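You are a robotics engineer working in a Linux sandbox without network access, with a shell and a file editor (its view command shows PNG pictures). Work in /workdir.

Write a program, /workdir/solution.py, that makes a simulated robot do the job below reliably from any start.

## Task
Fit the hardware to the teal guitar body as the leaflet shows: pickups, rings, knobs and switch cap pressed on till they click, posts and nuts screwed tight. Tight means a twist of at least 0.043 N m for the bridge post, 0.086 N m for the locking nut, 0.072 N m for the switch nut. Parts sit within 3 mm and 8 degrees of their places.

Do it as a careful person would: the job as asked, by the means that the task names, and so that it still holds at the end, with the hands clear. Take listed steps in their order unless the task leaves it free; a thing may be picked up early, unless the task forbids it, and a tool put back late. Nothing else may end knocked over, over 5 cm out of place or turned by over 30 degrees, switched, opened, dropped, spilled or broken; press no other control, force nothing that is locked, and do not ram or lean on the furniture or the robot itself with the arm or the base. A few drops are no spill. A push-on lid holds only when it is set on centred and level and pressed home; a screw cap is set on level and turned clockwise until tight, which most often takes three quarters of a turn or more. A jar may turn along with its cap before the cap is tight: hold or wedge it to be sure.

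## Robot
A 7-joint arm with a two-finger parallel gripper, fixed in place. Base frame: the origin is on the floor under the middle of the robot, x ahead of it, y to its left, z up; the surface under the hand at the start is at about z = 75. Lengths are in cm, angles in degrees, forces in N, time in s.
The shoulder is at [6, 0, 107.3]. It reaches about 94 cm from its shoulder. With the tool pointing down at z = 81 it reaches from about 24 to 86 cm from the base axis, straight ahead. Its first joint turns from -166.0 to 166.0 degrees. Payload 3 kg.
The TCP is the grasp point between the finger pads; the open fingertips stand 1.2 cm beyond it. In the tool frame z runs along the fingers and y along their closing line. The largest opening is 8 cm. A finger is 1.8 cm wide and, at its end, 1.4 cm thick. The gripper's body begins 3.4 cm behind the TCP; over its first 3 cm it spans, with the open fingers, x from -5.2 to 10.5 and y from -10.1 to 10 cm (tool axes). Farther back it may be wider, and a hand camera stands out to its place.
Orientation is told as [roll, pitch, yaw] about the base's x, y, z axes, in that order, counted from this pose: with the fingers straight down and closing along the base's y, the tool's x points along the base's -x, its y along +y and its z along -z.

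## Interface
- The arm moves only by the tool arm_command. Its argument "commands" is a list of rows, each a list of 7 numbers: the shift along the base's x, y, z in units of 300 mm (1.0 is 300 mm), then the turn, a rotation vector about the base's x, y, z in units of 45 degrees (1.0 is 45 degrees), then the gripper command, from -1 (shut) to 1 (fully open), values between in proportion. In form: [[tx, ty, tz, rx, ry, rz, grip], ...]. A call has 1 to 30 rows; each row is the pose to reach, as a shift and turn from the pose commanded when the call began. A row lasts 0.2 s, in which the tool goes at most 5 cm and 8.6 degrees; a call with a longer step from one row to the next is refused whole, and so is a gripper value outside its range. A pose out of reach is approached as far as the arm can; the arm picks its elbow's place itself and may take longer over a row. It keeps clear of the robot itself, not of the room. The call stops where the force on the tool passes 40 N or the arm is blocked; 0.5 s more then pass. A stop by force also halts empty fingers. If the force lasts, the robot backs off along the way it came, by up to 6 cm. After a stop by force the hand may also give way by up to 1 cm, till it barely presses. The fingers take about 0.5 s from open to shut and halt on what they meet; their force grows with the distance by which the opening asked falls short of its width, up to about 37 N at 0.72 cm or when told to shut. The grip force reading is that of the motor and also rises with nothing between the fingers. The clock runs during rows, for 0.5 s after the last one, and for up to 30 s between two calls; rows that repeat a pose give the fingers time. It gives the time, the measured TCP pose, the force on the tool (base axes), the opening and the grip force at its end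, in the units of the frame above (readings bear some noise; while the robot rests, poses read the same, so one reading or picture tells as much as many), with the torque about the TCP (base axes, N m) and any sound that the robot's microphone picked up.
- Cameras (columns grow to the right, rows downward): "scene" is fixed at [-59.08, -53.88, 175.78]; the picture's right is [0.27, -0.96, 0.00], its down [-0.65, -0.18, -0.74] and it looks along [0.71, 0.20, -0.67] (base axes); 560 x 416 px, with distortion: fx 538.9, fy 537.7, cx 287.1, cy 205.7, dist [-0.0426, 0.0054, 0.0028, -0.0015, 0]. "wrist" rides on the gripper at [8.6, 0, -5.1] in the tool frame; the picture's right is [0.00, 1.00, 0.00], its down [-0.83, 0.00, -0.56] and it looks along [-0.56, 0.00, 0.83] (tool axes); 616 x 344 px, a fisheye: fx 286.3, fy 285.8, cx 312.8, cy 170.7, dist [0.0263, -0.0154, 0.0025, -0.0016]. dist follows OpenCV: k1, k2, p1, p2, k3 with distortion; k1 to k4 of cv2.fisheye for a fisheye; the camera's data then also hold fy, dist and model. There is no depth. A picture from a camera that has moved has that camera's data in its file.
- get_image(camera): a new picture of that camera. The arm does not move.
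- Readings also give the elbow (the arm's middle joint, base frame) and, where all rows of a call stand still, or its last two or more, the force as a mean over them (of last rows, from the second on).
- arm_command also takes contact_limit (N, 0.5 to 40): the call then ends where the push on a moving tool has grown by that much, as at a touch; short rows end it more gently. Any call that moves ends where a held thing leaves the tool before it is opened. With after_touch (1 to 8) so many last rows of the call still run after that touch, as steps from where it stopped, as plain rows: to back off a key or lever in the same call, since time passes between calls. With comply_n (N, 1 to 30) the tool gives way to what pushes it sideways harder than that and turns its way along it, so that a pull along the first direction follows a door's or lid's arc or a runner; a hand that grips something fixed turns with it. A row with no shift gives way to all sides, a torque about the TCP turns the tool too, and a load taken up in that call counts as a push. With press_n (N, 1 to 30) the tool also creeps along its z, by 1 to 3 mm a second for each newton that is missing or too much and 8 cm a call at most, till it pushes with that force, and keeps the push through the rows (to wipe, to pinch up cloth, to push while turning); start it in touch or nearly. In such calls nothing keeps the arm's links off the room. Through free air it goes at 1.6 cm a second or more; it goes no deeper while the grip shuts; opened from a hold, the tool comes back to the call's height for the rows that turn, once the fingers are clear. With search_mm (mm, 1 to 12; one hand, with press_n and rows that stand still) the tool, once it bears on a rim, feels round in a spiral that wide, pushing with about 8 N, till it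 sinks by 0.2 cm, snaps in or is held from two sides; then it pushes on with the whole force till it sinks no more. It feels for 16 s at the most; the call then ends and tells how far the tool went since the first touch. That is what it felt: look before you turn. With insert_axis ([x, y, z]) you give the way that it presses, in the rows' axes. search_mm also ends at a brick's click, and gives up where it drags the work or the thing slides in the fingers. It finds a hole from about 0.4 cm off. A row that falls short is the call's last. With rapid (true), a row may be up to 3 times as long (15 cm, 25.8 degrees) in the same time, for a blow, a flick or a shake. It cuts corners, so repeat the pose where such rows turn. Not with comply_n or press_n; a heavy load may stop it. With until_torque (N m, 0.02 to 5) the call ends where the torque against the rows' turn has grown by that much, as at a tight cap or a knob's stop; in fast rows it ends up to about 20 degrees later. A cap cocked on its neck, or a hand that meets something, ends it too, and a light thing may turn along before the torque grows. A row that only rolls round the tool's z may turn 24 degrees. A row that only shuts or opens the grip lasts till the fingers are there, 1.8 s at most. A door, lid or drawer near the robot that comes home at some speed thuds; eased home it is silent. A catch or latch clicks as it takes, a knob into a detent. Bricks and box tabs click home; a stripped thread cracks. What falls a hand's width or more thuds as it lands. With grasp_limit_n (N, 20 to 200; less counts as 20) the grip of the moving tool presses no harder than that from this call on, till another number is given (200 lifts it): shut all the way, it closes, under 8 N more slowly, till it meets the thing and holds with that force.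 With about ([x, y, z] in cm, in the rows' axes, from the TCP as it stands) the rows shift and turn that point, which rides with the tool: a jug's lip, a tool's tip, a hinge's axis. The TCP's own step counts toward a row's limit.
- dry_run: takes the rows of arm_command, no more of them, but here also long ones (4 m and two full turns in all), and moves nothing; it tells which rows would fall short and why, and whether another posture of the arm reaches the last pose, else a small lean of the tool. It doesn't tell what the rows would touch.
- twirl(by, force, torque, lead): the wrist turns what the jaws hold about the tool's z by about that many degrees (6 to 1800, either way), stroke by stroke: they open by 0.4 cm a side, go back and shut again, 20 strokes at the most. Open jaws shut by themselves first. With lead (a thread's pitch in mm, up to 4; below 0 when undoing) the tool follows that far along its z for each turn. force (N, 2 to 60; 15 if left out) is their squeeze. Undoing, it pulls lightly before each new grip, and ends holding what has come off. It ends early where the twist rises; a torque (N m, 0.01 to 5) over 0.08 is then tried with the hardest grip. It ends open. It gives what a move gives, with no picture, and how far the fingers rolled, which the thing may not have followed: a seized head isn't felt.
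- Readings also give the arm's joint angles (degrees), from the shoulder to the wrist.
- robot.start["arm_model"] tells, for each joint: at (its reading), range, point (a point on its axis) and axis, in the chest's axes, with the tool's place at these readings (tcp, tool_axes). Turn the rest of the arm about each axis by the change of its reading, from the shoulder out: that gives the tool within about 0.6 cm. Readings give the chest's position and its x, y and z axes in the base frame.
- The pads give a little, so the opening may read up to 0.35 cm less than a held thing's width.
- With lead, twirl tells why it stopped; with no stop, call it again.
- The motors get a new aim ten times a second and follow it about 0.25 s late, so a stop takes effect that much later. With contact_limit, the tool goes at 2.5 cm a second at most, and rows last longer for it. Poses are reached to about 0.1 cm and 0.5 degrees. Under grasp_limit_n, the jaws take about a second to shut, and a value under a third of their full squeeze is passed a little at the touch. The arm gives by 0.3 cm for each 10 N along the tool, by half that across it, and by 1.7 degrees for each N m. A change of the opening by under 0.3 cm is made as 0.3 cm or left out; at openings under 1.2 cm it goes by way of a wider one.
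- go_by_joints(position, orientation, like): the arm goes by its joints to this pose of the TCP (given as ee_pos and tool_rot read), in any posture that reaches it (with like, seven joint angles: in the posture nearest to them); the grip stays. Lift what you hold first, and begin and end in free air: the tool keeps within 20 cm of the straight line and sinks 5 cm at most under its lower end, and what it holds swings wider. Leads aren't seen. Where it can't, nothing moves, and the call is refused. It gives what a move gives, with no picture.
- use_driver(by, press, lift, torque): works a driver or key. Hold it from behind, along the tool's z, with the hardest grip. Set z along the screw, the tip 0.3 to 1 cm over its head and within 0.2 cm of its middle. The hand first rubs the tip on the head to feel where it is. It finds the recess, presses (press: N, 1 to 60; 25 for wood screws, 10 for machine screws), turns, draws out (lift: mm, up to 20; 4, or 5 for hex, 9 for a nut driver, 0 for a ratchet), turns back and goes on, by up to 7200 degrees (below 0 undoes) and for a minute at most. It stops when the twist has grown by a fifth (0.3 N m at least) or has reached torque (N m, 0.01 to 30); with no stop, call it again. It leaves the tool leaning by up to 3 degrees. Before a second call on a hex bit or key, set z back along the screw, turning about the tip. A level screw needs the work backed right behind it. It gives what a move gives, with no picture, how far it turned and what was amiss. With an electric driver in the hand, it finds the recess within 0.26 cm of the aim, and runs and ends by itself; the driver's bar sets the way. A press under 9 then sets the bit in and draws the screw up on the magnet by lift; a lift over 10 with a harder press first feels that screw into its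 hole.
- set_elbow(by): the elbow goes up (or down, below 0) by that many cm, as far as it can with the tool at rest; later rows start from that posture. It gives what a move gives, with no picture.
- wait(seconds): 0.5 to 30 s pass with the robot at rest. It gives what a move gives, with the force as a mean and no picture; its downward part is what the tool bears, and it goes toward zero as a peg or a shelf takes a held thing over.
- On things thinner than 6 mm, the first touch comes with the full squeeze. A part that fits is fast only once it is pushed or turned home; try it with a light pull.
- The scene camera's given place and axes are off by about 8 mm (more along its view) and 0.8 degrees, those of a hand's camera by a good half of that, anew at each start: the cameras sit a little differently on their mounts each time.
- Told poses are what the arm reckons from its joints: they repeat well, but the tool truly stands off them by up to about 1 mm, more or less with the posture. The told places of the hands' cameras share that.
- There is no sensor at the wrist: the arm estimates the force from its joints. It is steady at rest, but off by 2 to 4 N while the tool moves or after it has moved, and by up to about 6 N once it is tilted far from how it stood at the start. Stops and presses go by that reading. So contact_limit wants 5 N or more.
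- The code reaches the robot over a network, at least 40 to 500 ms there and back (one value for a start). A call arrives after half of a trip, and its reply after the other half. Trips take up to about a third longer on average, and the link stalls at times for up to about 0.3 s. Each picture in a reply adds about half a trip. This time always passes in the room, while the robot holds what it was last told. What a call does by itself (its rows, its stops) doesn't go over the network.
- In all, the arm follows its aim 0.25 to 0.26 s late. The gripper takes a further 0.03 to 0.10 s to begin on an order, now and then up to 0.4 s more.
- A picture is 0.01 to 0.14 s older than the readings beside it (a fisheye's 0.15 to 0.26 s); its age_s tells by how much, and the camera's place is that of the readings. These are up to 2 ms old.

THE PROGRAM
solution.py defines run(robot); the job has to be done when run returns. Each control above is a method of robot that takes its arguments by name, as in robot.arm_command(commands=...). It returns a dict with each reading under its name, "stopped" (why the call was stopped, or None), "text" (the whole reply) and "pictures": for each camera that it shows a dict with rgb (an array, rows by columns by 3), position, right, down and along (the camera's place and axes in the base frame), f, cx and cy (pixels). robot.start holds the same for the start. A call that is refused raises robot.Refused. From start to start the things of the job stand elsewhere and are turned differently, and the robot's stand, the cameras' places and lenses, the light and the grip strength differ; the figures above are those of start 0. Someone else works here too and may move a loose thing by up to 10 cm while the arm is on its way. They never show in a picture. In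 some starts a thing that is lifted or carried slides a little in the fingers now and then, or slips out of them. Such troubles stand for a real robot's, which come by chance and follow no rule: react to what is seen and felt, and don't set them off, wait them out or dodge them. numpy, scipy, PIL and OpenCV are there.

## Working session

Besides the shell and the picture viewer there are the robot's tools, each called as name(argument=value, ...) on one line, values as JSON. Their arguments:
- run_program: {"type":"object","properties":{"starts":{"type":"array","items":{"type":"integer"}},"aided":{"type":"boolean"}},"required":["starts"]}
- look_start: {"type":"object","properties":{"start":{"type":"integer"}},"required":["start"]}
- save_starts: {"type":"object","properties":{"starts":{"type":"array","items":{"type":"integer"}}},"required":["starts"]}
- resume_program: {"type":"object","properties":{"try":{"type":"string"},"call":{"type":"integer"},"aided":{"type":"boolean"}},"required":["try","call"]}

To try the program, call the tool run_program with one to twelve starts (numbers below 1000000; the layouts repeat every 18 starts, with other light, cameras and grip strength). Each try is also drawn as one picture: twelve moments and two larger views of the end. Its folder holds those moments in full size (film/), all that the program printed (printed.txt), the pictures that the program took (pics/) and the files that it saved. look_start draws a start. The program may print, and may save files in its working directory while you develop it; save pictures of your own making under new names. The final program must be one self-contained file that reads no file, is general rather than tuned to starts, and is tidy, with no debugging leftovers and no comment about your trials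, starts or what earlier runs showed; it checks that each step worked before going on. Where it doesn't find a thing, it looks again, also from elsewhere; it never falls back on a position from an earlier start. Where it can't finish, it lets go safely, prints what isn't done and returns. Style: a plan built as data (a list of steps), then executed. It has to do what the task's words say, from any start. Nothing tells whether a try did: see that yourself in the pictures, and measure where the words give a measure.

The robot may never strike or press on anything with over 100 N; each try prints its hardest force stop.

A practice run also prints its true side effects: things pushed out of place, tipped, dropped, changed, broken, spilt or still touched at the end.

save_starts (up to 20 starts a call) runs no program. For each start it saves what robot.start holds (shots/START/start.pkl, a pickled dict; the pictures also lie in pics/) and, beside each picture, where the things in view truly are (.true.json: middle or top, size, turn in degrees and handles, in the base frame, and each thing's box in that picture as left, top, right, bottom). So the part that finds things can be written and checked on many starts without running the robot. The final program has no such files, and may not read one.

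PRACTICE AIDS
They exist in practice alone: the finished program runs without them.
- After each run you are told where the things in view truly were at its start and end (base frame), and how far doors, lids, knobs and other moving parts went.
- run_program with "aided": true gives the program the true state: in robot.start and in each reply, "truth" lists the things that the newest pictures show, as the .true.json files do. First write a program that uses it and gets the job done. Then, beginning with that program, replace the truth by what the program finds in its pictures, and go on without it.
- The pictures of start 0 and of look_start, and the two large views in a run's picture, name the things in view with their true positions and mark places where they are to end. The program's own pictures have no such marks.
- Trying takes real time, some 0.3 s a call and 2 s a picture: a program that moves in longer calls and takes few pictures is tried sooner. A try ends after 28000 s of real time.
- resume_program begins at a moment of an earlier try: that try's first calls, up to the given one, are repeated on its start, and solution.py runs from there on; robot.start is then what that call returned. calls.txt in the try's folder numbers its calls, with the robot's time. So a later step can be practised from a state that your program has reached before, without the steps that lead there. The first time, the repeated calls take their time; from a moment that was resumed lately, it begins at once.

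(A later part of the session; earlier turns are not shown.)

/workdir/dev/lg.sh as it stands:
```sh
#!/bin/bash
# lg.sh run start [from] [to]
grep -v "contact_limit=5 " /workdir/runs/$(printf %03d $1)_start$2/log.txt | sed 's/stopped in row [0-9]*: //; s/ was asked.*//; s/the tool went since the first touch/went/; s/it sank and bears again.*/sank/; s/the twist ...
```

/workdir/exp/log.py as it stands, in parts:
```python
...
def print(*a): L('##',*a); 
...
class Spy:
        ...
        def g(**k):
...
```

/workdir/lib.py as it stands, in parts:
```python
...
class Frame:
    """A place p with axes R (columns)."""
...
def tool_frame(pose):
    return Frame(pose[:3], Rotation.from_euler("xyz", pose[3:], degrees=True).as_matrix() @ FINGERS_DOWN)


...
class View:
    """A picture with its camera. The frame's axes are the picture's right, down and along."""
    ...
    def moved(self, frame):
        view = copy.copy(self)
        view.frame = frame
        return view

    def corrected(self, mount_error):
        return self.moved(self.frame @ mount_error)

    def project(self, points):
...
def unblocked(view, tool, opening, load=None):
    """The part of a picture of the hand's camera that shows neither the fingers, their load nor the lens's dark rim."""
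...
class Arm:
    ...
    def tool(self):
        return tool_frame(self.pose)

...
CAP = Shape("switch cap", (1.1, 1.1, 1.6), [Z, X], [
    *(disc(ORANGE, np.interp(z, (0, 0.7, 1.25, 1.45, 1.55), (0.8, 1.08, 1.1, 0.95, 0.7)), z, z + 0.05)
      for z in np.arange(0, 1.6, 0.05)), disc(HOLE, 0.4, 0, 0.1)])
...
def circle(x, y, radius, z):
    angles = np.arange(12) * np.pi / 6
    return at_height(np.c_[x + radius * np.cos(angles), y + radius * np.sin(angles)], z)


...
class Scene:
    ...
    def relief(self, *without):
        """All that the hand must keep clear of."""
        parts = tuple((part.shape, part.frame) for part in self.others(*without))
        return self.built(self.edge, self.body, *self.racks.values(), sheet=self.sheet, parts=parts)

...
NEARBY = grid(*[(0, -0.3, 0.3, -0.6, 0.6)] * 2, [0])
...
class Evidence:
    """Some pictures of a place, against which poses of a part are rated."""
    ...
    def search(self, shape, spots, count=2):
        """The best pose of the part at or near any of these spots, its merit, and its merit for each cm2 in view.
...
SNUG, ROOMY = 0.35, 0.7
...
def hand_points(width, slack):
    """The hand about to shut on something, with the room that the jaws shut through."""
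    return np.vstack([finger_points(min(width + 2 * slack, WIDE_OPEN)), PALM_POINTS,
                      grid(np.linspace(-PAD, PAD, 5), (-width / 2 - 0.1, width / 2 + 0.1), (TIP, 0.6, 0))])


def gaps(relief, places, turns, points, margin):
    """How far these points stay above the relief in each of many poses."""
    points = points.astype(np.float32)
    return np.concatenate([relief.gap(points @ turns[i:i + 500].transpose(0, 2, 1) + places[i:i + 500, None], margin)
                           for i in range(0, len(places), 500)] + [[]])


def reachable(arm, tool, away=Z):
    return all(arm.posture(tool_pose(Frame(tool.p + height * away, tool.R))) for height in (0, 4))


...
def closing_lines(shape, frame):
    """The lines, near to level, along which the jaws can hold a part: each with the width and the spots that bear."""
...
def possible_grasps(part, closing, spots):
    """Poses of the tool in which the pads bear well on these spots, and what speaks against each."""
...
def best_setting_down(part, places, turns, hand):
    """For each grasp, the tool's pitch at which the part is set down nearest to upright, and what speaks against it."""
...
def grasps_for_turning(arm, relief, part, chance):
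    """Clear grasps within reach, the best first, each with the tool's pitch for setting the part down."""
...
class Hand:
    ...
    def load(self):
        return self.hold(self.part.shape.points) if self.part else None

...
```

```bash
cd /workdir; dev/lg.sh 19 13 | grep -v "^ *[0-9]* touch True\|settle\|calibr\|stock e[01] \|width" | cut -c1-150 | head -150
```

```text
 75 set up: body [52.55 16.3 79.22] yaw 89.6 r49 mount [-0.04 -0.49 -0.25] [-0.69 -0.31 -0.18] cpu 59
 75 FIT bridge post (-3.8, -3.7) call 45 cpu 59
 125 close e3 bridge post at [-23.3 3.3 -3.3] r43 tilt 47 TRUE tilt 46 err [-0. -0. 0.1] q 0.70
 125 grasp pitch 0 roll 0 w 1.8 open 2.5 part in tool [-0.46 -0. 0.58]
 138 set down at [-33.1 3.6 -1.4] r45 pitch 48 tilt 1
 166 close e4 bridge post at [-33. 3.7 -2.1] r45 tilt 0 TRUE tilt 0 err [-0. -0.1 0. ] q 0.78
 166 grasp pitch 0 roll 0 w 0.4 open 3.2 part in tool [0. 0. 1.45]
 185 track [0.01 0. ] 0.06 yaw -90 n 88 held true-est [ 0.02 -0.02 0.01] tilt 0
 193 gauge dz -0.03
 203 entered h 0.39 off [ 0.05 -0.01]
 254 #107 lead=0.5,torque=0.085 [-3.79 -3.76 1.75] F [-1. -0. -1.] w 2.79 720.0 [ 25 23 -10 133 9 25 9]
 307 #108 lead=0.5,torque=0.085 [-3.82 -3.77 1.67] F [ 0. -1. -2.] w 2.78 683.0 TIGHT
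 318 ## fitted: bridge post
 318 FIT bridge post (-3.8, 3.7) call 114 cpu 62
 340 close e6 bridge post at [-37. 15.5 -3.5] r37 tilt 125 TRUE tilt 125 err [-0.1 -0.1 0. ] q 0.84
 340 grasp pitch -28 roll 0 w 1.8 open 3.2 part in tool [-0.16 -0. 1.06]
 365 set down at [-46.5 10. -2.5] r47 pitch 52 tilt 45
 405 close e8 bridge post at [-46.2 9.6 -3.3] r47 tilt 37 TRUE tilt 37 err [-0. -0.1 0.1] q 0.79
 405 grasp pitch 36 roll -0 w 1.8 open 3.2 part in tool [-0.54 0. 0.5 ]
 425 set down at [-45.6 9. -2.7] r47 pitch 0 tilt 1
 452 close e9 bridge post at [-46. 8.5 -3.2] r48 tilt 0 TRUE tilt 0 err [-0. -0.1 0. ] q 0.82
 452 grasp pitch 0 roll 0 w 0.4 open 3.2 part in tool [0. 0. 1.45]
 473 track [-0.05 -0.07] -0.09 yaw -90 n 88 held true-est [-0.02 0.03 0.06] tilt 0
 481 gauge dz -0.00
 491 entered h 0.38 off [-0.03 0.01]
 540 #215 lead=0.5,torque=0.085 [-3.79 3.74 1.8 ] F [-1. -0. -2.] w 2.78 720.0 [ 34 16 -16 147 13 18 8]
 542 #216 by=-1.2900000000000205 [-3.79 3.73 1.72] F [-0. -1. -1.] w 2.78 [ 60 20 -38 145 35 22 -8]
 595 #217 lead=0.5,torque=0.085 [-3.77 3.82 1.51] F [ 0. -0. -1.] w 2.79 674.0 TIGHT
 606 ## fitted: bridge post
 606 FIT bridge (-3.8, 0) call 223 cpu 67
 635 close e11 bridge at [-21.2 -15.4 -3.6] r62 tilt 180 TRUE tilt 180 err [-0. -0.1 0. ] q 0.74
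 635 grasp pitch -8 roll 0 w 1.3 open 2.7 part in tool [ 1.33 -0. 0.96]
 654 set down at [-39.7 9.9 -1.3] r43 pitch -8 tilt 180
 666 TOPPLE
 701 close e13 bridge at [-41.9 11.3 -3.5] r43 tilt 90 TRUE tilt 90 err [-0. -0. 0.1] q 0.67
 701 grasp pitch 0 roll -0 w 1.3 open 2.7 part in tool [ 2.89 -0. 0.72]
 721 set down at [-35. 1.9 -1.7] r48 pitch 0 tilt 90
 764 close e15 bridge at [-33.6 4.6 -2.4] r45 tilt 90 TRUE tilt 90 err [ 0.1 0.2 -0. ] q 0.60
 764 grasp pitch 0 roll 0 w 1.3 open 2.7 part in tool [0.48 0. 0.86]
 778 set down at [-34.1 4.2 -1.6] r45 pitch 0 tilt 90
 817 close e17 bridge at [-33.7 4.5 -2.4] r45 tilt 90 TRUE tilt 90 err [ 0.1 0.1 -0. ] q 0.59
 817 grasp pitch 0 roll 0 w 1.3 open 2.7 part in tool [ 0.48 -0. 0.86]
 833 set down at [-34.1 5.2 -1.6] r44 pitch 0 tilt 90
 873 close e19 bridge at [-33.8 5.4 -2.5] r44 tilt 90 TRUE tilt 90 err [ 0.1 0.1 -0.1] q 0.59
 873 grasp pitch 0 roll 0 w 1.3 open 2.7 part in tool [0.48 0. 0.86]
 890 set down at [-34.1 5.2 -1.6] r44 pitch 0 tilt 90
 929 close e21 bridge at [-33.7 5.6 -2.4] r44 tilt 90 TRUE tilt 90 err [0.1 0.2 0. ] q 0.59
 929 grasp pitch 0 roll 0 w 1.3 open 2.7 part in tool [ 0.48 -0. 0.86]
 943 set down at [-33.1 5.2 -1.6] r44 pitch 0 tilt 90
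 982 close e23 bridge at [-33. 5.6 -2.4] r44 tilt 90 TRUE tilt 90 err [-0. -0.1 0. ] q 0.60
 982 grasp pitch 0 roll -0 w 1.3 open 2.7 part in tool [ 0.48 -0. 0.86]
 999 set down at [-34.1 4.2 -1.6] r45 pitch 0 tilt 90
 1039 close e25 bridge at [-33.9 4.7 -2.4] r45 tilt 90 TRUE tilt 90 err [-0.1 -0.2 0. ] q 0.60
 1039 grasp pitch 0 roll -0 w 1.3 open 2.7 part in tool [ 0.48 -0. 0.86]
 1053 set down at [-34.1 4.2 -1.6] r45 pitch 0 tilt 90
 1092 close e27 bridge at [-34. 4.6 -2.4] r45 tilt 90 TRUE tilt 90 err [-0. -0.1 0. ] q 0.59
 1092 grasp pitch 0 roll 0 w 1.3 open 2.7 part in tool [ 0.48 -0. 0.86]
 1107 set down at [-34.1 5.2 -1.6] r44 pitch 0 tilt 90
 1117 ## trouble: the bridge would not stand upright
 1120 FIT bridge (-3.8, 0) call 475 cpu 91
 1148 close e29 bridge at [-33.6 5.5 -2.5] r44 tilt 90 TRUE tilt 90 err [ 0. 0.2 -0. ] q 0.59
 1148 grasp pitch -0 roll 0 w 1.3 open 2.7 part in tool [0.48 0. 0.86]
 1162 set down at [-34.1 5.2 -1.6] r44 pitch 0 tilt 90
 1201 close e31 bridge at [-33.9 5.7 -2.4] r44 tilt 90 TRUE tilt 90 err [-0. -0.2 0. ] q 0.61
 1201 grasp pitch 0 roll -0 w 1.3 open 2.7 part in tool [0.48 0. 0.86]
 1216 set down at [-34.1 4.2 -1.6] r45 pitch 0 tilt 90
 1217 #520 [-34.07 5.29 2.61] F [ 0. -1. -1.] w 0.0 the held thing left the tool; the commande 
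 1217 ## trouble: the held thing left the tool; the commanded pose is now the measured one
 1221 FIT bridge (-3.8, 0) call 523 cpu 96
 1236 stock e32 [-34. 5. 3.] 6 views; sought [('bridge', True)] missing []
 1271 close e34 bridge at [-33.3 5.5 -2.4] r44 tilt 90 TRUE tilt 90 err [0.1 0.1 0. ] q 0.63
 1271 grasp pitch 0 roll 0 w 1.3 open 2.7 part in tool [-0.48 0. 0.86]
 1289 set down at [-39.7 11.6 -1.6] r41 pitch 0 tilt 90
 1301 TOPPLE
 1336 close e36 bridge at [-42.8 11.1 -3.5] r44 tilt 90 TRUE tilt 90 err [-0. -0. 0.1] q 0.68
 1336 grasp pitch 0 roll -0 w 1.3 open 2.7 part in tool [ 3.37 -0. 0.72]
 1355 set down at [-35.2 2.5 -1.7] r47 pitch 0 tilt 90
 1397 close e38 bridge at [-34. 5.7 -2.4] r44 tilt 90 TRUE tilt 90 err [ 0. -0.1 0. ] q 0.62
 1397 grasp pitch 0 roll -0 w 1.3 open 2.7 part in tool [0.48 0. 0.86]
 1414 set down at [-34.1 4.2 -1.6] r45 pitch 0 tilt 89
 1453 close e40 bridge at [-33.7 4.6 -2.4] r45 tilt 90 TRUE tilt 90 err [0.1 0.2 0. ] q 0.60
 1453 grasp pitch 0 roll 0 w 1.3 open 2.7 part in tool [ 0.48 -0. 0.86]
 1467 set down at [-34.1 4.2 -1.6] r45 pitch 0 tilt 90
 1506 close e42 bridge at [-33.9 4.6 -2.4] r45 tilt 90 TRUE tilt 90 err [-0. -0.1 0. ] q 0.61
 1506 grasp pitch 0 roll 0 w 1.3 open 2.7 part in tool [ 0.48 -0. 0.86]
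 1520 set down at [-34.1 4.2 -1.6] r45 pitch 0 tilt 90
 1559 close e44 bridge at [-33.6 4.6 -2.4] r45 tilt 90 TRUE tilt 90 err [ 0.1 0.2 -0. ] q 0.60
 1559 grasp pitch 0 roll 0 w 1.3 open 2.7 part in tool [ 0.48 -0. 0.86]
 1576 set down at [-34.1 5.2 -1.6] r44 pitch 0 tilt 90
 1615 close e46 bridge at [-33.8 5.4 -2.4] r44 tilt 90 TRUE tilt 90 err [0.1 0.1 0. ] q 0.61
 1615 grasp pitch -0 roll 0 w 1.3 open 2.7 part in tool [0.48 0. 0.86]
 1629 set down at [-34.1 5.2 -1.6] r44 pitch 0 tilt 90
 1668 close e48 bridge at [-33.7 5.6 -2.4] r44 tilt 90 TRUE tilt 90 err [ 0.1 0.2 -0. ] q 0.59
 1668 grasp pitch 0 roll 0 w 1.3 open 2.7 part in tool [ 0.48 -0. 0.86]
 1685 set down at [-34.1 4.2 -1.6] r45 pitch 0 tilt 90
 1724 close e50 bridge at [-33.7 4.6 -2.4] r45 tilt 90 TRUE tilt 90 err [ 0.1 0.2 -0. ] q 0.61
 1724 grasp pitch -8 roll -0 w 1.3 open 2.7 part in tool [-0.36 -0. 0.92]
 1739 set down at [-39.7 11.6 -1.6] r41 pitch -8 tilt 90
 1752 TOPPLE
 1760 ## trouble: the bridge would not stand upright
 1762 FIT bridge (-3.8, 0) call 782 cpu 127
 1777 close e51 bridge at [-41.8 11.2 -3.6] r43 tilt 0 TRUE tilt 0 err [-0.1 -0.1 0.1] q 0.83
 1777 grasp pitch -0 roll -0 w 1.3 open 2.7 part in tool [-2.95 -0. 0.72]
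 1794 set down at [-32.8 7.3 -1.7] r42 pitch 0 tilt 0
 1820 close e52 bridge at [-34. 4.5 -2.4] r45 tilt 0 TRUE tilt 0 err [ 0. -0. 0.] q 0.72
 1820 grasp pitch 0 roll 0 w 1.3 open 2.7 part in tool [0. 0. 0.8]
 1838 track [-0.04 0.1 ] -0.11 yaw -90 n 88 held true-est [ 0.01 0.05 -0.01] tilt 0
 1847 entered h 1.06 off [ 0.03 -0.03]
 1858 ## fitted: bridge
 1860 END cpu 130 real 1930
```

```bash
cd /workdir; dev/lg.sh 19 10 | grep -v "^ *[0-9]* touch True\|settle\|calibr\|stock e[01] \|width" | cut -c1-140 | head -130
```

```text
 62 set up: body [47.65 11.22 79.22] yaw 89.9 r43 mount [-0.15 0. -0.93] [-0.45 -0.02 -0.14] cpu 62
 62 FIT tailpiece (-8.6, 0) call 45 cpu 62
 102 close e2 tailpiece at [-22.6 -0.1 -3.6] r43 tilt 0 TRUE tilt 0 err [-0. -0.2 0.1] q 0.86
 102 DRAG
 116 #57 press_n=6 [-22.41 0.19 -1.96] F [-3. 2. 7.] w 0.0 
 118 #58 press_n=6 [-21.44 1.21 -1.95] F [-0. 0. 7.] w 0.0 
 132 close e3 tailpiece at [-21.6 0.9 -3.6] r41 tilt 0 TRUE tilt 0 err [ 0.1 -0.2 0.1] q 0.86
 132 DRAG
 146 #72 press_n=6 [-21.69 1.11 -1.95] F [-4. 0. 7.] w 0.0 
 148 #73 press_n=6 [-21.79 2.57 -1.94] F [-2. 1. 6.] w 0.0 
 161 close e4 tailpiece at [-21.7 2.4 -3.6] r40 tilt 0 TRUE tilt 0 err [-0. -0.2 0.1] q 0.88
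 161 DRAG
 176 #87 press_n=6 [-21.56 2.58 -1.97] F [-2. 2. 6.] w 0.0 
 182 #88 press_n=6 [-21.72 10.02 -1.94] F [1. 1. 8.] w 0.0 
 185 #89 press_n=6 [-21.8 12.66 -1.93] F [-1. 1. 4.] w 0.0 
 185 ## trouble: there is no clear way for the hand
 189 FIT tailpiece (-8.6, 0) call 91 cpu 66
 204 close e5 tailpiece at [-22. 12.1 -3.6] r31 tilt 0 TRUE tilt 0 err [-0.1 -0.1 0.1] q 0.86
 204 grasp pitch -0 roll -0 w 1.8 open 3.2 part in tool [-2.64 0. 0.86]
 221 set down at [-32.8 1.1 -1.7] r45 pitch 0 tilt 0
 221 ## trouble: there is no clear way for the hand
 225 set down at [-32.8 1.1 -1.7] r45 pitch -0 tilt 0
 241 FIT tailpiece (-8.6, 0) call 120 cpu 68
 254 close e6 tailpiece at [-34.1 -1.3 -2.5] r48 tilt 0 TRUE tilt 0 err [ 0. -0.2 0. ] q 0.78
 254 grasp pitch 0 roll 0 w 1.8 open 3.2 part in tool [0. 0. 0.95]
 274 track [0. 0.01] 0.11 yaw -90 n 86 held true-est [0.13 0.09 0.11] tilt 0
 291 entered h 0.44 off [ 0.07 -0.03]
 301 ## fitted: tailpiece
 301 FIT switch plate (15.0, -8.4) call 155 cpu 69
 313 close e7 switch plate at [40.7 1.7 -2.1] r65 tilt 0 TRUE tilt 0 err [ 0. -0.1 -0. ] q 0.87
 313 grasp pitch 0 roll 0 w 3.4 open 4.8 part in tool [0. 0. 0.95]
 330 track [0.04 0.01] 0.09 yaw -90 n 86 held true-est [-0. 0.07 -0.03] tilt 1
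 342 entered h 0.12 off [ 0. -0.01]
 353 ## fitted: switch plate
 353 FIT switch nut (15.0, -8.4) call 182 cpu 70
 375 close e9 switch nut at [15.3 -2.2 0.3] r51 tilt 129 TRUE tilt 0 err [ 1.2 -12.5 3.1] q 0.32
 393 stock e10 [16. -2. -0.] 6 views; sought [('switch nut', False)] missing ['switch nut']
 408 stock e11 [35. -6. -3.] 6 views; sought [('switch nut', True)] missing []
 425 close e12 switch nut at [27.7 -1. -2.7] r57 tilt 180 TRUE tilt 0 err [ 0. -0.1 0. ] q 0.93
 425 grasp pitch 0 roll 0 w 1.8 open 3.2 part in tool [0. 0. 1.]
 445 track [-0.04 -0.04] -0.03 yaw -90 n 86 held true-est [-0.03 0.1 -0.03] tilt 0
 451 gauge dz -0.01
 464 entered h 0.71 off [ 0.06 -0.04]
 512 #249 lead=1.0,torque=0.11 [15.08 -8.4 1.87] F [ 1. 1. -1.] w 2.74 720.0 [ 33 28 -5 124 4 29 25]
 560 #250 lead=1.0,torque=0.11 [15.1 -8.36 1.63] F [ 0. -0. -1.] w 2.82 720.0 [ 34 28 -6 124 5 28 26]
 615 #251 lead=1.0,torque=0.11 [15.1 -8.36 1.46] F [ 0. 0. -0.] w 2.82 677.0 TIGHT
 624 ## fitted: switch nut
 624 FIT switch cap (15.0, -8.4) call 257 cpu 85
 647 close e14 switch cap at [32.5 8. -2.6] r55 tilt 90 TRUE tilt 90 err [ 0.1 -0.1 -0.1] q 1.27
 647 grasp pitch 0 roll -0 w 1.6 open 3.0 part in tool [-0. 0. 1.]
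 669 set down at [36. 13.7 -2.6] r54 pitch 0 tilt 90
 700 close e16 switch cap at [35.9 13.7 -3.8] r54 tilt 90 TRUE tilt 90 err [ 0. -0.1 -0. ] q 1.26
 700 grasp pitch 0 roll -0 w 1.6 open 3.0 part in tool [0. 0. 1.]
 717 set down at [35. 12.7 -2.6] r54 pitch 0 tilt 90
 746 close e18 switch cap at [34.9 12.7 -3.8] r54 tilt 90 TRUE tilt 90 err [ 0.1 -0.1 -0. ] q 1.31
 746 grasp pitch 0 roll 0 w 1.6 open 3.0 part in tool [-0. -0. 1.]
 759 set down at [35. 12.7 -2.6] r54 pitch 0 tilt 90
 800 close e20 switch cap at [35. 12.6 -3.7] r54 tilt 90 TRUE tilt 90 err [ 0.2 -0.1 -0. ] q 1.16
 800 grasp pitch 0 roll 0 w 1.6 open 3.0 part in tool [-0. 0. 1.]
 814 set down at [34. 12.7 -2.6] r53 pitch 0 tilt 90
 852 close e22 switch cap at [33.9 12.6 -3.8] r53 tilt 90 TRUE tilt 90 err [ 0.1 -0.2 -0. ] q 1.21
 852 grasp pitch 0 roll 0 w 1.6 open 3.0 part in tool [-0. -0. 1.]
 869 set down at [35. 12.7 -2.6] r54 pitch 0 tilt 90
 908 close e24 switch cap at [35. 12.6 -3.8] r54 tilt 90 TRUE tilt 90 err [ 0.1 -0.1 -0.1] q 1.22
 908 grasp pitch -0 roll -0 w 1.6 open 3.0 part in tool [-0. -0. 1.]
 921 set down at [35. 12.7 -2.6] r54 pitch 0 tilt 90
 955 close e26 switch cap at [35. 12.7 -3.8] r54 tilt 90 TRUE tilt 90 err [ 0.1 -0.1 -0. ] q 1.31
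 955 grasp pitch -0 roll -0 w 1.6 open 3.0 part in tool [ 0. -0. 1.]
 973 set down at [35. 12.7 -2.6] r54 pitch 0 tilt 90
 1001 close e28 switch cap at [35. 12.6 -3.8] r54 tilt 90 TRUE tilt 90 err [ 0.1 -0. -0. ] q 1.28
 1001 grasp pitch -0 roll 0 w 1.6 open 3.0 part in tool [-0. 0. 1.]
 1013 set down at [35. 12.7 -2.6] r54 pitch 0 tilt 90
 1054 close e30 switch cap at [35. 12.5 -3.8] r54 tilt 90 TRUE tilt 90 err [ 0.1 -0.1 -0. ] q 1.23
 1054 grasp pitch -0 roll 0 w 1.6 open 3.0 part in tool [-0. 0. 1.]
 1071 set down at [35. 12.7 -2.6] r54 pitch 0 tilt 90
 1082 ## trouble: the switch cap would not stand upright
 1086 FIT switch cap (15.0, -8.4) call 491 cpu 108
 1112 close e32 switch cap at [35. 12.6 -3.7] r54 tilt 90 TRUE tilt 90 err [ 0.1 -0.2 -0. ] q 1.24
 1112 grasp pitch 0 roll -0 w 1.6 open 3.0 part in tool [ 0. -0. 1.]
 1125 set down at [36. 12.7 -2.6] r55 pitch 0 tilt 90
 1160 close e34 switch cap at [36. 12.7 -3.8] r55 tilt 90 TRUE tilt 90 err [ 0.1 -0.1 -0. ] q 1.32
 1160 grasp pitch 0 roll 0 w 1.6 open 3.0 part in tool [ 0. -0. 1.]
 1173 set down at [35. 12.7 -2.6] r54 pitch 0 tilt 90
 1214 close e36 switch cap at [34.9 12.6 -3.7] r54 tilt 90 TRUE tilt 90 err [ 0.2 -0.1 -0. ] q 1.15
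 1214 grasp pitch 0 roll -0 w 1.6 open 3.0 part in tool [-0. 0. 1.]
 1227 set down at [34. 13.7 -2.6] r53 pitch 0 tilt 90
 1261 close e38 switch cap at [34.1 13.5 -3.8] r53 tilt 90 TRUE tilt 90 err [ 0.1 -0. -0. ] q 1.34
 1261 grasp pitch -28 roll 0 w 1.1 open 2.5 part in tool [ 0.19 -0. 1.19]
 1271 touch False tips -3.98 
 1272 #586 [33.67 13.53 -2.76] F [-2. 1. 4.] w 1.26 the force on the tool passed its limit at [ 84 33 -22 128 107 22 -124]
 1272 ## trouble: the force on the tool passed its limit at 40 N 
 1275 FIT switch cap (15.0, -8.4) call 588 cpu 117
 1296 close e40 switch cap at [34. 13.6 -3.8] r53 tilt 90 TRUE tilt 90 err [ 0.1 -0.1 -0. ] q 1.32
 1296 grasp pitch 0 roll 0 w 1.6 open 3.0 part in tool [-0. -0. 1.]
 1308 set down at [34. 12.7 -2.6] r53 pitch 0 tilt 90
 1350 close e42 switch cap at [34.1 12.6 -3.8] r53 tilt 90 TRUE tilt 90 err [ 0.1 -0.1 -0. ] q 1.22
 1350 grasp pitch 0 roll -0 w 1.6 open 3.0 part in tool [-0. -0. 1.]
 1364 set down at [36. 12.7 -2.6] r55 pitch 0 tilt 90
 1373 ## trouble: the held thing left the tool; the commanded pose is now the measured one
 1377 FIT switch cap (15.0, -8.4) call 639 cpu 122
 1391 stock e43 [36. 13. -1.] 6 views; sought [('switch cap', True)] missing []
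 1409 close e45 switch cap at [36.1 12.9 -3.7] r55 tilt 90 TRUE tilt 90 err [ 0.1 -0.1 -0. ] q 1.31
 1409 grasp pitch 0 roll -0 w 1.6 open 3.0 part in tool [ 0. -0. 1.]
 1429 set down at [36. 12.7 -2.6] r55 pitch 0 tilt 90
 1457 close e47 switch cap at [36. 12.7 -3.8] r55 tilt 90 TRUE tilt 90 err [ 0.1 -0.1 -0. ] q 1.28
 1457 grasp pitch 0 roll 0 w 1.6 open 3.0 part in tool [0. 0. 1.]
 1472 set down at [36. 12.7 -2.6] r55 pitch 0 tilt 90
 1513 close e49 switch cap at [36. 12.6 -3.8] r55 tilt 90 TRUE tilt 90 err [ 0.1 -0.1 -0. ] q 1.21
 1513 grasp pitch 0 roll 0 w 1.6 open 3.0 part in tool [-0. 0. 1.]
 1530 set down at [36. 12.7 -2.6] r55 pitch 0 tilt 90
 1568 close e51 switch cap at [36. 12.6 -3.7] r55 tilt 90 TRUE tilt 90 err [ 0.1 -0.1 -0. ] q 1.22
 1568 grasp pitch 0 roll -0 w 1.6 open 3.0 part in tool [ 0. -0. 1.]
 1583 set down at [35. 12.7 -2.6] r54 pitch 0 tilt 90
 1618 close e53 switch cap at [35. 12.7 -3.8] r54 tilt 90 TRUE tilt 90 err [ 0.1 -0.1 -0. ] q 1.30
 1618 grasp pitch 0 roll 0 w 1.6 open 3.0 part in tool [0. 0. 1.]
 1630 set down at [35. 12.7 -2.6] r54 pitch 0 tilt 90
 1670 close e55 switch cap at [34.9 12.6 -3.8] r54 tilt 90 TRUE tilt 90 err [ 0.1 -0.2 -0. ] q 1.22
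 1670 grasp pitch -0 roll -0 w 1.6 open 3.0 part in tool [0. 0. 1.]
 1683 set down at [36. 12.7 -2.6] r55 pitch 0 tilt 90
 1718 close e57 switch cap at [36.1 12.5 -3.8] r55 tilt 90 TRUE tilt 90 err [ 0.1 -0.1 -0. ] q 1.31
 1718 grasp pitch -0 roll -0 w 1.6 open 3.0 part in tool [-0. 0. 1.]
 1737 set down at [36. 12.7 -2.6] r55 pitch 0 tilt 90
 1766 close e59 switch cap at [36. 12.7 -3.8] r55 tilt 90 TRUE tilt 90 err [ 0.1 -0.1 -0.1] q 1.31
 1766 grasp pitch 0 roll -0 w 1.6 open 3.0 part in tool [ 0. -0. 1.]
 1786 set down at [35. 12.7 -2.6] r54 pitch 0 tilt 90
 1814 close e61 switch cap at [35. 12.7 -3.8] r54 tilt 90 TRUE tilt 90 err [ 0.1 -0.1 -0. ] q 1.23
 1814 grasp pitch -0 roll -0 w 1.6 open 3.0 part in tool [ 0. -0. 1.]
 1832 set down at [35. 13.7 -2.6] r54 pitch 0 tilt 90
 1843 ## trouble: the switch cap would not stand upright
 1846 FIT switch cap (15.0, -8.4) call 893 cpu 146
```

```bash
cd /workdir/dev; cat > rl.py <<'E'
import sys,pickle,glob,time,json; sys.path.insert(0,'/workdir')
from lib import *
np.set_printoptions(suppress=True,precision=2,linewidth=200)
class FakeRobot:
    def __init__(s,n): s.start=pickle.load(open(f'/workdir/shots/{n%18}/start.pkl','rb'))
def fr(f): return None if f is None else Frame(*f)
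class Run:
    def __init__(s,run,start):
        s.d=f'/workdir/runs/{run:03d}_start{start}'; s.log=pickle.load(open(s.d+'/log.pkl','rb')); s.pics=sorted(glob.glob(s.d+'/pics/*wrist.png'),key=lambda p:int(p.split('/')[-1].split('_')[0])); s.start=start
        s.pics=s.pics[len(s.pics)-len(s.log['shots']):] if len(s.pics)==len(s.log['shots'])+1 else s.pics
    def arm(s): return Arm(FakeRobot(s.start))
    def view(s,i,frame=None):
        sh=s.log['shots'][i]; v=View(dict(sh['cam'],rgb=cv2.imread(s.pics[i])[...,::-1].copy())); v.usable=unblocked(v,tool_frame(sh['pose']),sh['width'])
        return v.moved(Frame(*frame)) if frame else v.corrected(Frame(*sh['mount']))
    def scene(s,e=None):
        n=s.log['scene'] if e is None else s.log['evid'][e]['scene']; sc=Scene(fr(n['body'])); sc.edge=fr(n['edge']); sc.sheet=fr(n['sheet']); sc.sheet_size=n['size']; sc.racks={k:fr(v) for k,v in n['racks'].items()}; sc.tint=n['tint']
        for p,(f,t) in zip(sc.parts,n['parts']): p.frame=fr(f); p.seat=fr(t)
        return sc
    def views(s,e): return [s.view(*v) for v in s.log['evid'][e]['views']]
    def evidence(s,e):
        E=s.log['evid'][e]; sc=s.scene(e); return Evidence(s.views(e),sc,E['centre'],E['reach'],E['cell'],*[sc.parts[i] for i in E['sought']]),sc,E
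    def truth(s,e): return [t for v in s.log['evid'][e]['views'] for t in s.log['shots'][v[0]]['truth']]
def crop(v,P,half=40,scale=3,marks=None):
    im=v.rgb[...,::-1].copy(); c=v.project(np.array(P)).round().astype(int); im=cv2.copyMakeBorder(im,*[400]*4,0); x,y=np.clip(c+400,half,[1300,1000])
    im=cv2.resize(im[y-half:y+half,x-half:x+half],None,fx=scale,fy=scale,interpolation=cv2.INTER_CUBIC)
    if marks is not None:
        for p in (v.project(marks)-c+half+.5)*scale: cv2.circle(im,tuple(p.astype(int)),1,(0,255,0),-1)
    return im
def sheet(ims,cols,out):
    ims=ims+[ims[0]*0]*(-len(ims)%cols); cv2.imwrite('/workdir/pics/'+out,np.vstack([np.hstack(ims[i:i+cols]) for i in range(0,len(ims),cols)]))
E
cat > t1.py <<'E'
from rl import *
R=Run(19,10); print(len(R.pics),len(R.log['shots']),R.pics[:2]); arm=R.arm()
for e in (16,18):
    ev,sc,E=R.evidence(e); part=sc.parts[E['sought'][0]]
    F,m,q=ev.search(CAP,E['centre']+NEARBY); print(F.p,F.up,q,sc.table)
    for dz in (0,.03,.06,.1):
        part.frame=Frame(F.p+dz*Z,F.R); rel=sc.relief(part)
        print(dz,[(round(np.degrees(np.arcsin(g.tool.R[2,0]))),int(p),g.width,round(g.opening,1)) for g,p in itertools.islice(grasps_for_turning(arm,rel,part,np.random.default_rng(0)),5)])
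    for closing,width,spots in closing_lines(CAP,part.frame):
        if width>1.2 or abs(closing[2])>.01: continue
        places, turns, cost = possible_grasps(part, closing, spots); snug=hand_points(width,SNUG)
        clear = gaps(rel, places, turns, snug, 0.1) > 0.1; places, turns, cost = places[clear], turns[clear], cost[clear]
        dc,pit=best_setting_down(part,places,turns,snug); i=np.argsort(cost+dc)[:4]
        print(closing,[(round(np.degrees(np.arcsin(turns[k][2,0]))),pit[k],round(cost[k],2),round(dc[k],2),reachable(arm,Frame(places[k],turns[k]))) for k in i])
E
OMP_NUM_THREADS=1 python3 t1.py
```

```text
292 292 ['/workdir/runs/019_start10/pics/002_wrist.png', '/workdir/runs/019_start10/pics/005_wrist.png']
[33.94 47.14 75.46] [ 0.49 -0.87  0.  ] 1.2562870681627998 75.01686572453696
0 [(0, 0, np.float64(1.6), np.float64(3.0)), (0, 0, np.float64(1.6), np.float64(3.0)), (4, 0, np.float64(1.6), np.float64(3.0)), (-4, 0, np.float64(1.6), np.float64(3.0)), (-4, 0, np.float64(1.6), np.float64(3.0))]
0.03 [(-28, 52, np.float64(1.1), np.float64(2.5)), (0, 0, np.float64(1.6), np.float64(3.0)), (0, 0, np.float64(1.6), np.float64(3.0)), (4, 0, np.float64(1.6), np.float64(3.0)), (-4, 0, np.float64(1.6), np.float64(3.0))]
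0.06 [(-28, 52, np.float64(1.1), np.float64(2.5)), (0, 0, np.float64(1.6), np.float64(3.0)), (0, 0, np.float64(1.6), np.float64(3.0)), (4, 0, np.float64(1.6), np.float64(3.0)), (-4, 0, np.float64(1.6), np.float64(3.0))]
0.1 [(-28, 52, np.float64(1.1), np.float64(2.5)), (0, 0, np.float64(1.6), np.float64(3.0)), (0, 0, np.float64(1.6), np.float64(3.0)), (4, 0, np.float64(1.6), np.float64(3.0)), (-4, 0, np.float64(1.6), np.float64(3.0))]
[-0.87 -0.49  0.  ] [(-28, np.float64(52.0), np.float64(2.01), np.float64(4.02), True), (-28, np.float64(52.0), np.float64(1.97), np.float64(5.17), True), (0, np.float64(0.0), np.float64(0.64), np.float64(9.17), True), (0, np.float64(0.0), np.float64(0.78), np.float64(9.17), True)]
[ 0.87  0.49 -0.  ] [(0, np.float64(0.0), np.float64(0.64), np.float64(9.17), True), (0, np.float64(0.0), np.float64(0.78), np.float64(9.17), True), (0, np.float64(0.0), np.float64(0.78), np.float64(9.17), True), (0, np.float64(0.0), np.float64(0.91), np.float64(9.17), True)]
[34.96 46.13 75.46] [-0.03 -1.    0.  ] 1.3095466818130101 75.01686572453696
0 [(-28, 52, np.float64(1.1), np.float64(2.5)), (0, 0, np.float64(1.6), np.float64(3.0)), (0, 0, np.float64(1.6), np.float64(3.0)), (4, 0, np.float64(1.6), np.float64(3.0)), (-4, 0, np.float64(1.6), np.float64(3.0))]
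0.03 [(-28, 52, np.float64(1.1), np.float64(2.5)), (0, 0, np.float64(1.6), np.float64(3.0)), (0, 0, np.float64(1.6), np.float64(3.0)), (4, 0, np.float64(1.6), np.float64(3.0)), (-4, 0, np.float64(1.6), np.float64(3.0))]
0.06 [(-28, 52, np.float64(1.1), np.float64(2.5)), (0, 0, np.float64(1.6), np.float64(3.0)), (0, 0, np.float64(1.6), np.float64(3.0)), (4, 0, np.float64(1.6), np.float64(3.0)), (-4, 0, np.float64(1.6), np.float64(3.0))]
0.1 [(-28, 52, np.float64(1.1), np.float64(2.5)), (0, 0, np.float64(1.6), np.float64(3.0)), (0, 0, np.float64(1.6), np.float64(3.0)), (4, 0, np.float64(1.6), np.float64(3.0)), (-4, 0, np.float64(1.6), np.float64(3.0))]
[-1.    0.03  0.  ] [(-28, np.float64(52.0), np.float64(2.01), np.float64(4.02), True), (-28, np.float64(52.0), np.float64(1.97), np.float64(5.17), True), (0, np.float64(0.0), np.float64(0.64), np.float64(9.17), True), (0, np.float64(0.0), np.float64(0.78), np.float64(9.17), True)]
[ 1.   -0.03 -0.  ] [(0, np.float64(0.0), np.float64(0.64), np.float64(9.17), False), (0, np.float64(0.0), np.float64(0.78), np.float64(9.17), False), (0, np.float64(0.0), np.float64(0.78), np.float64(9.17), False), (0, np.float64(0.0), np.float64(0.91), np.float64(9.17), False)]
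```

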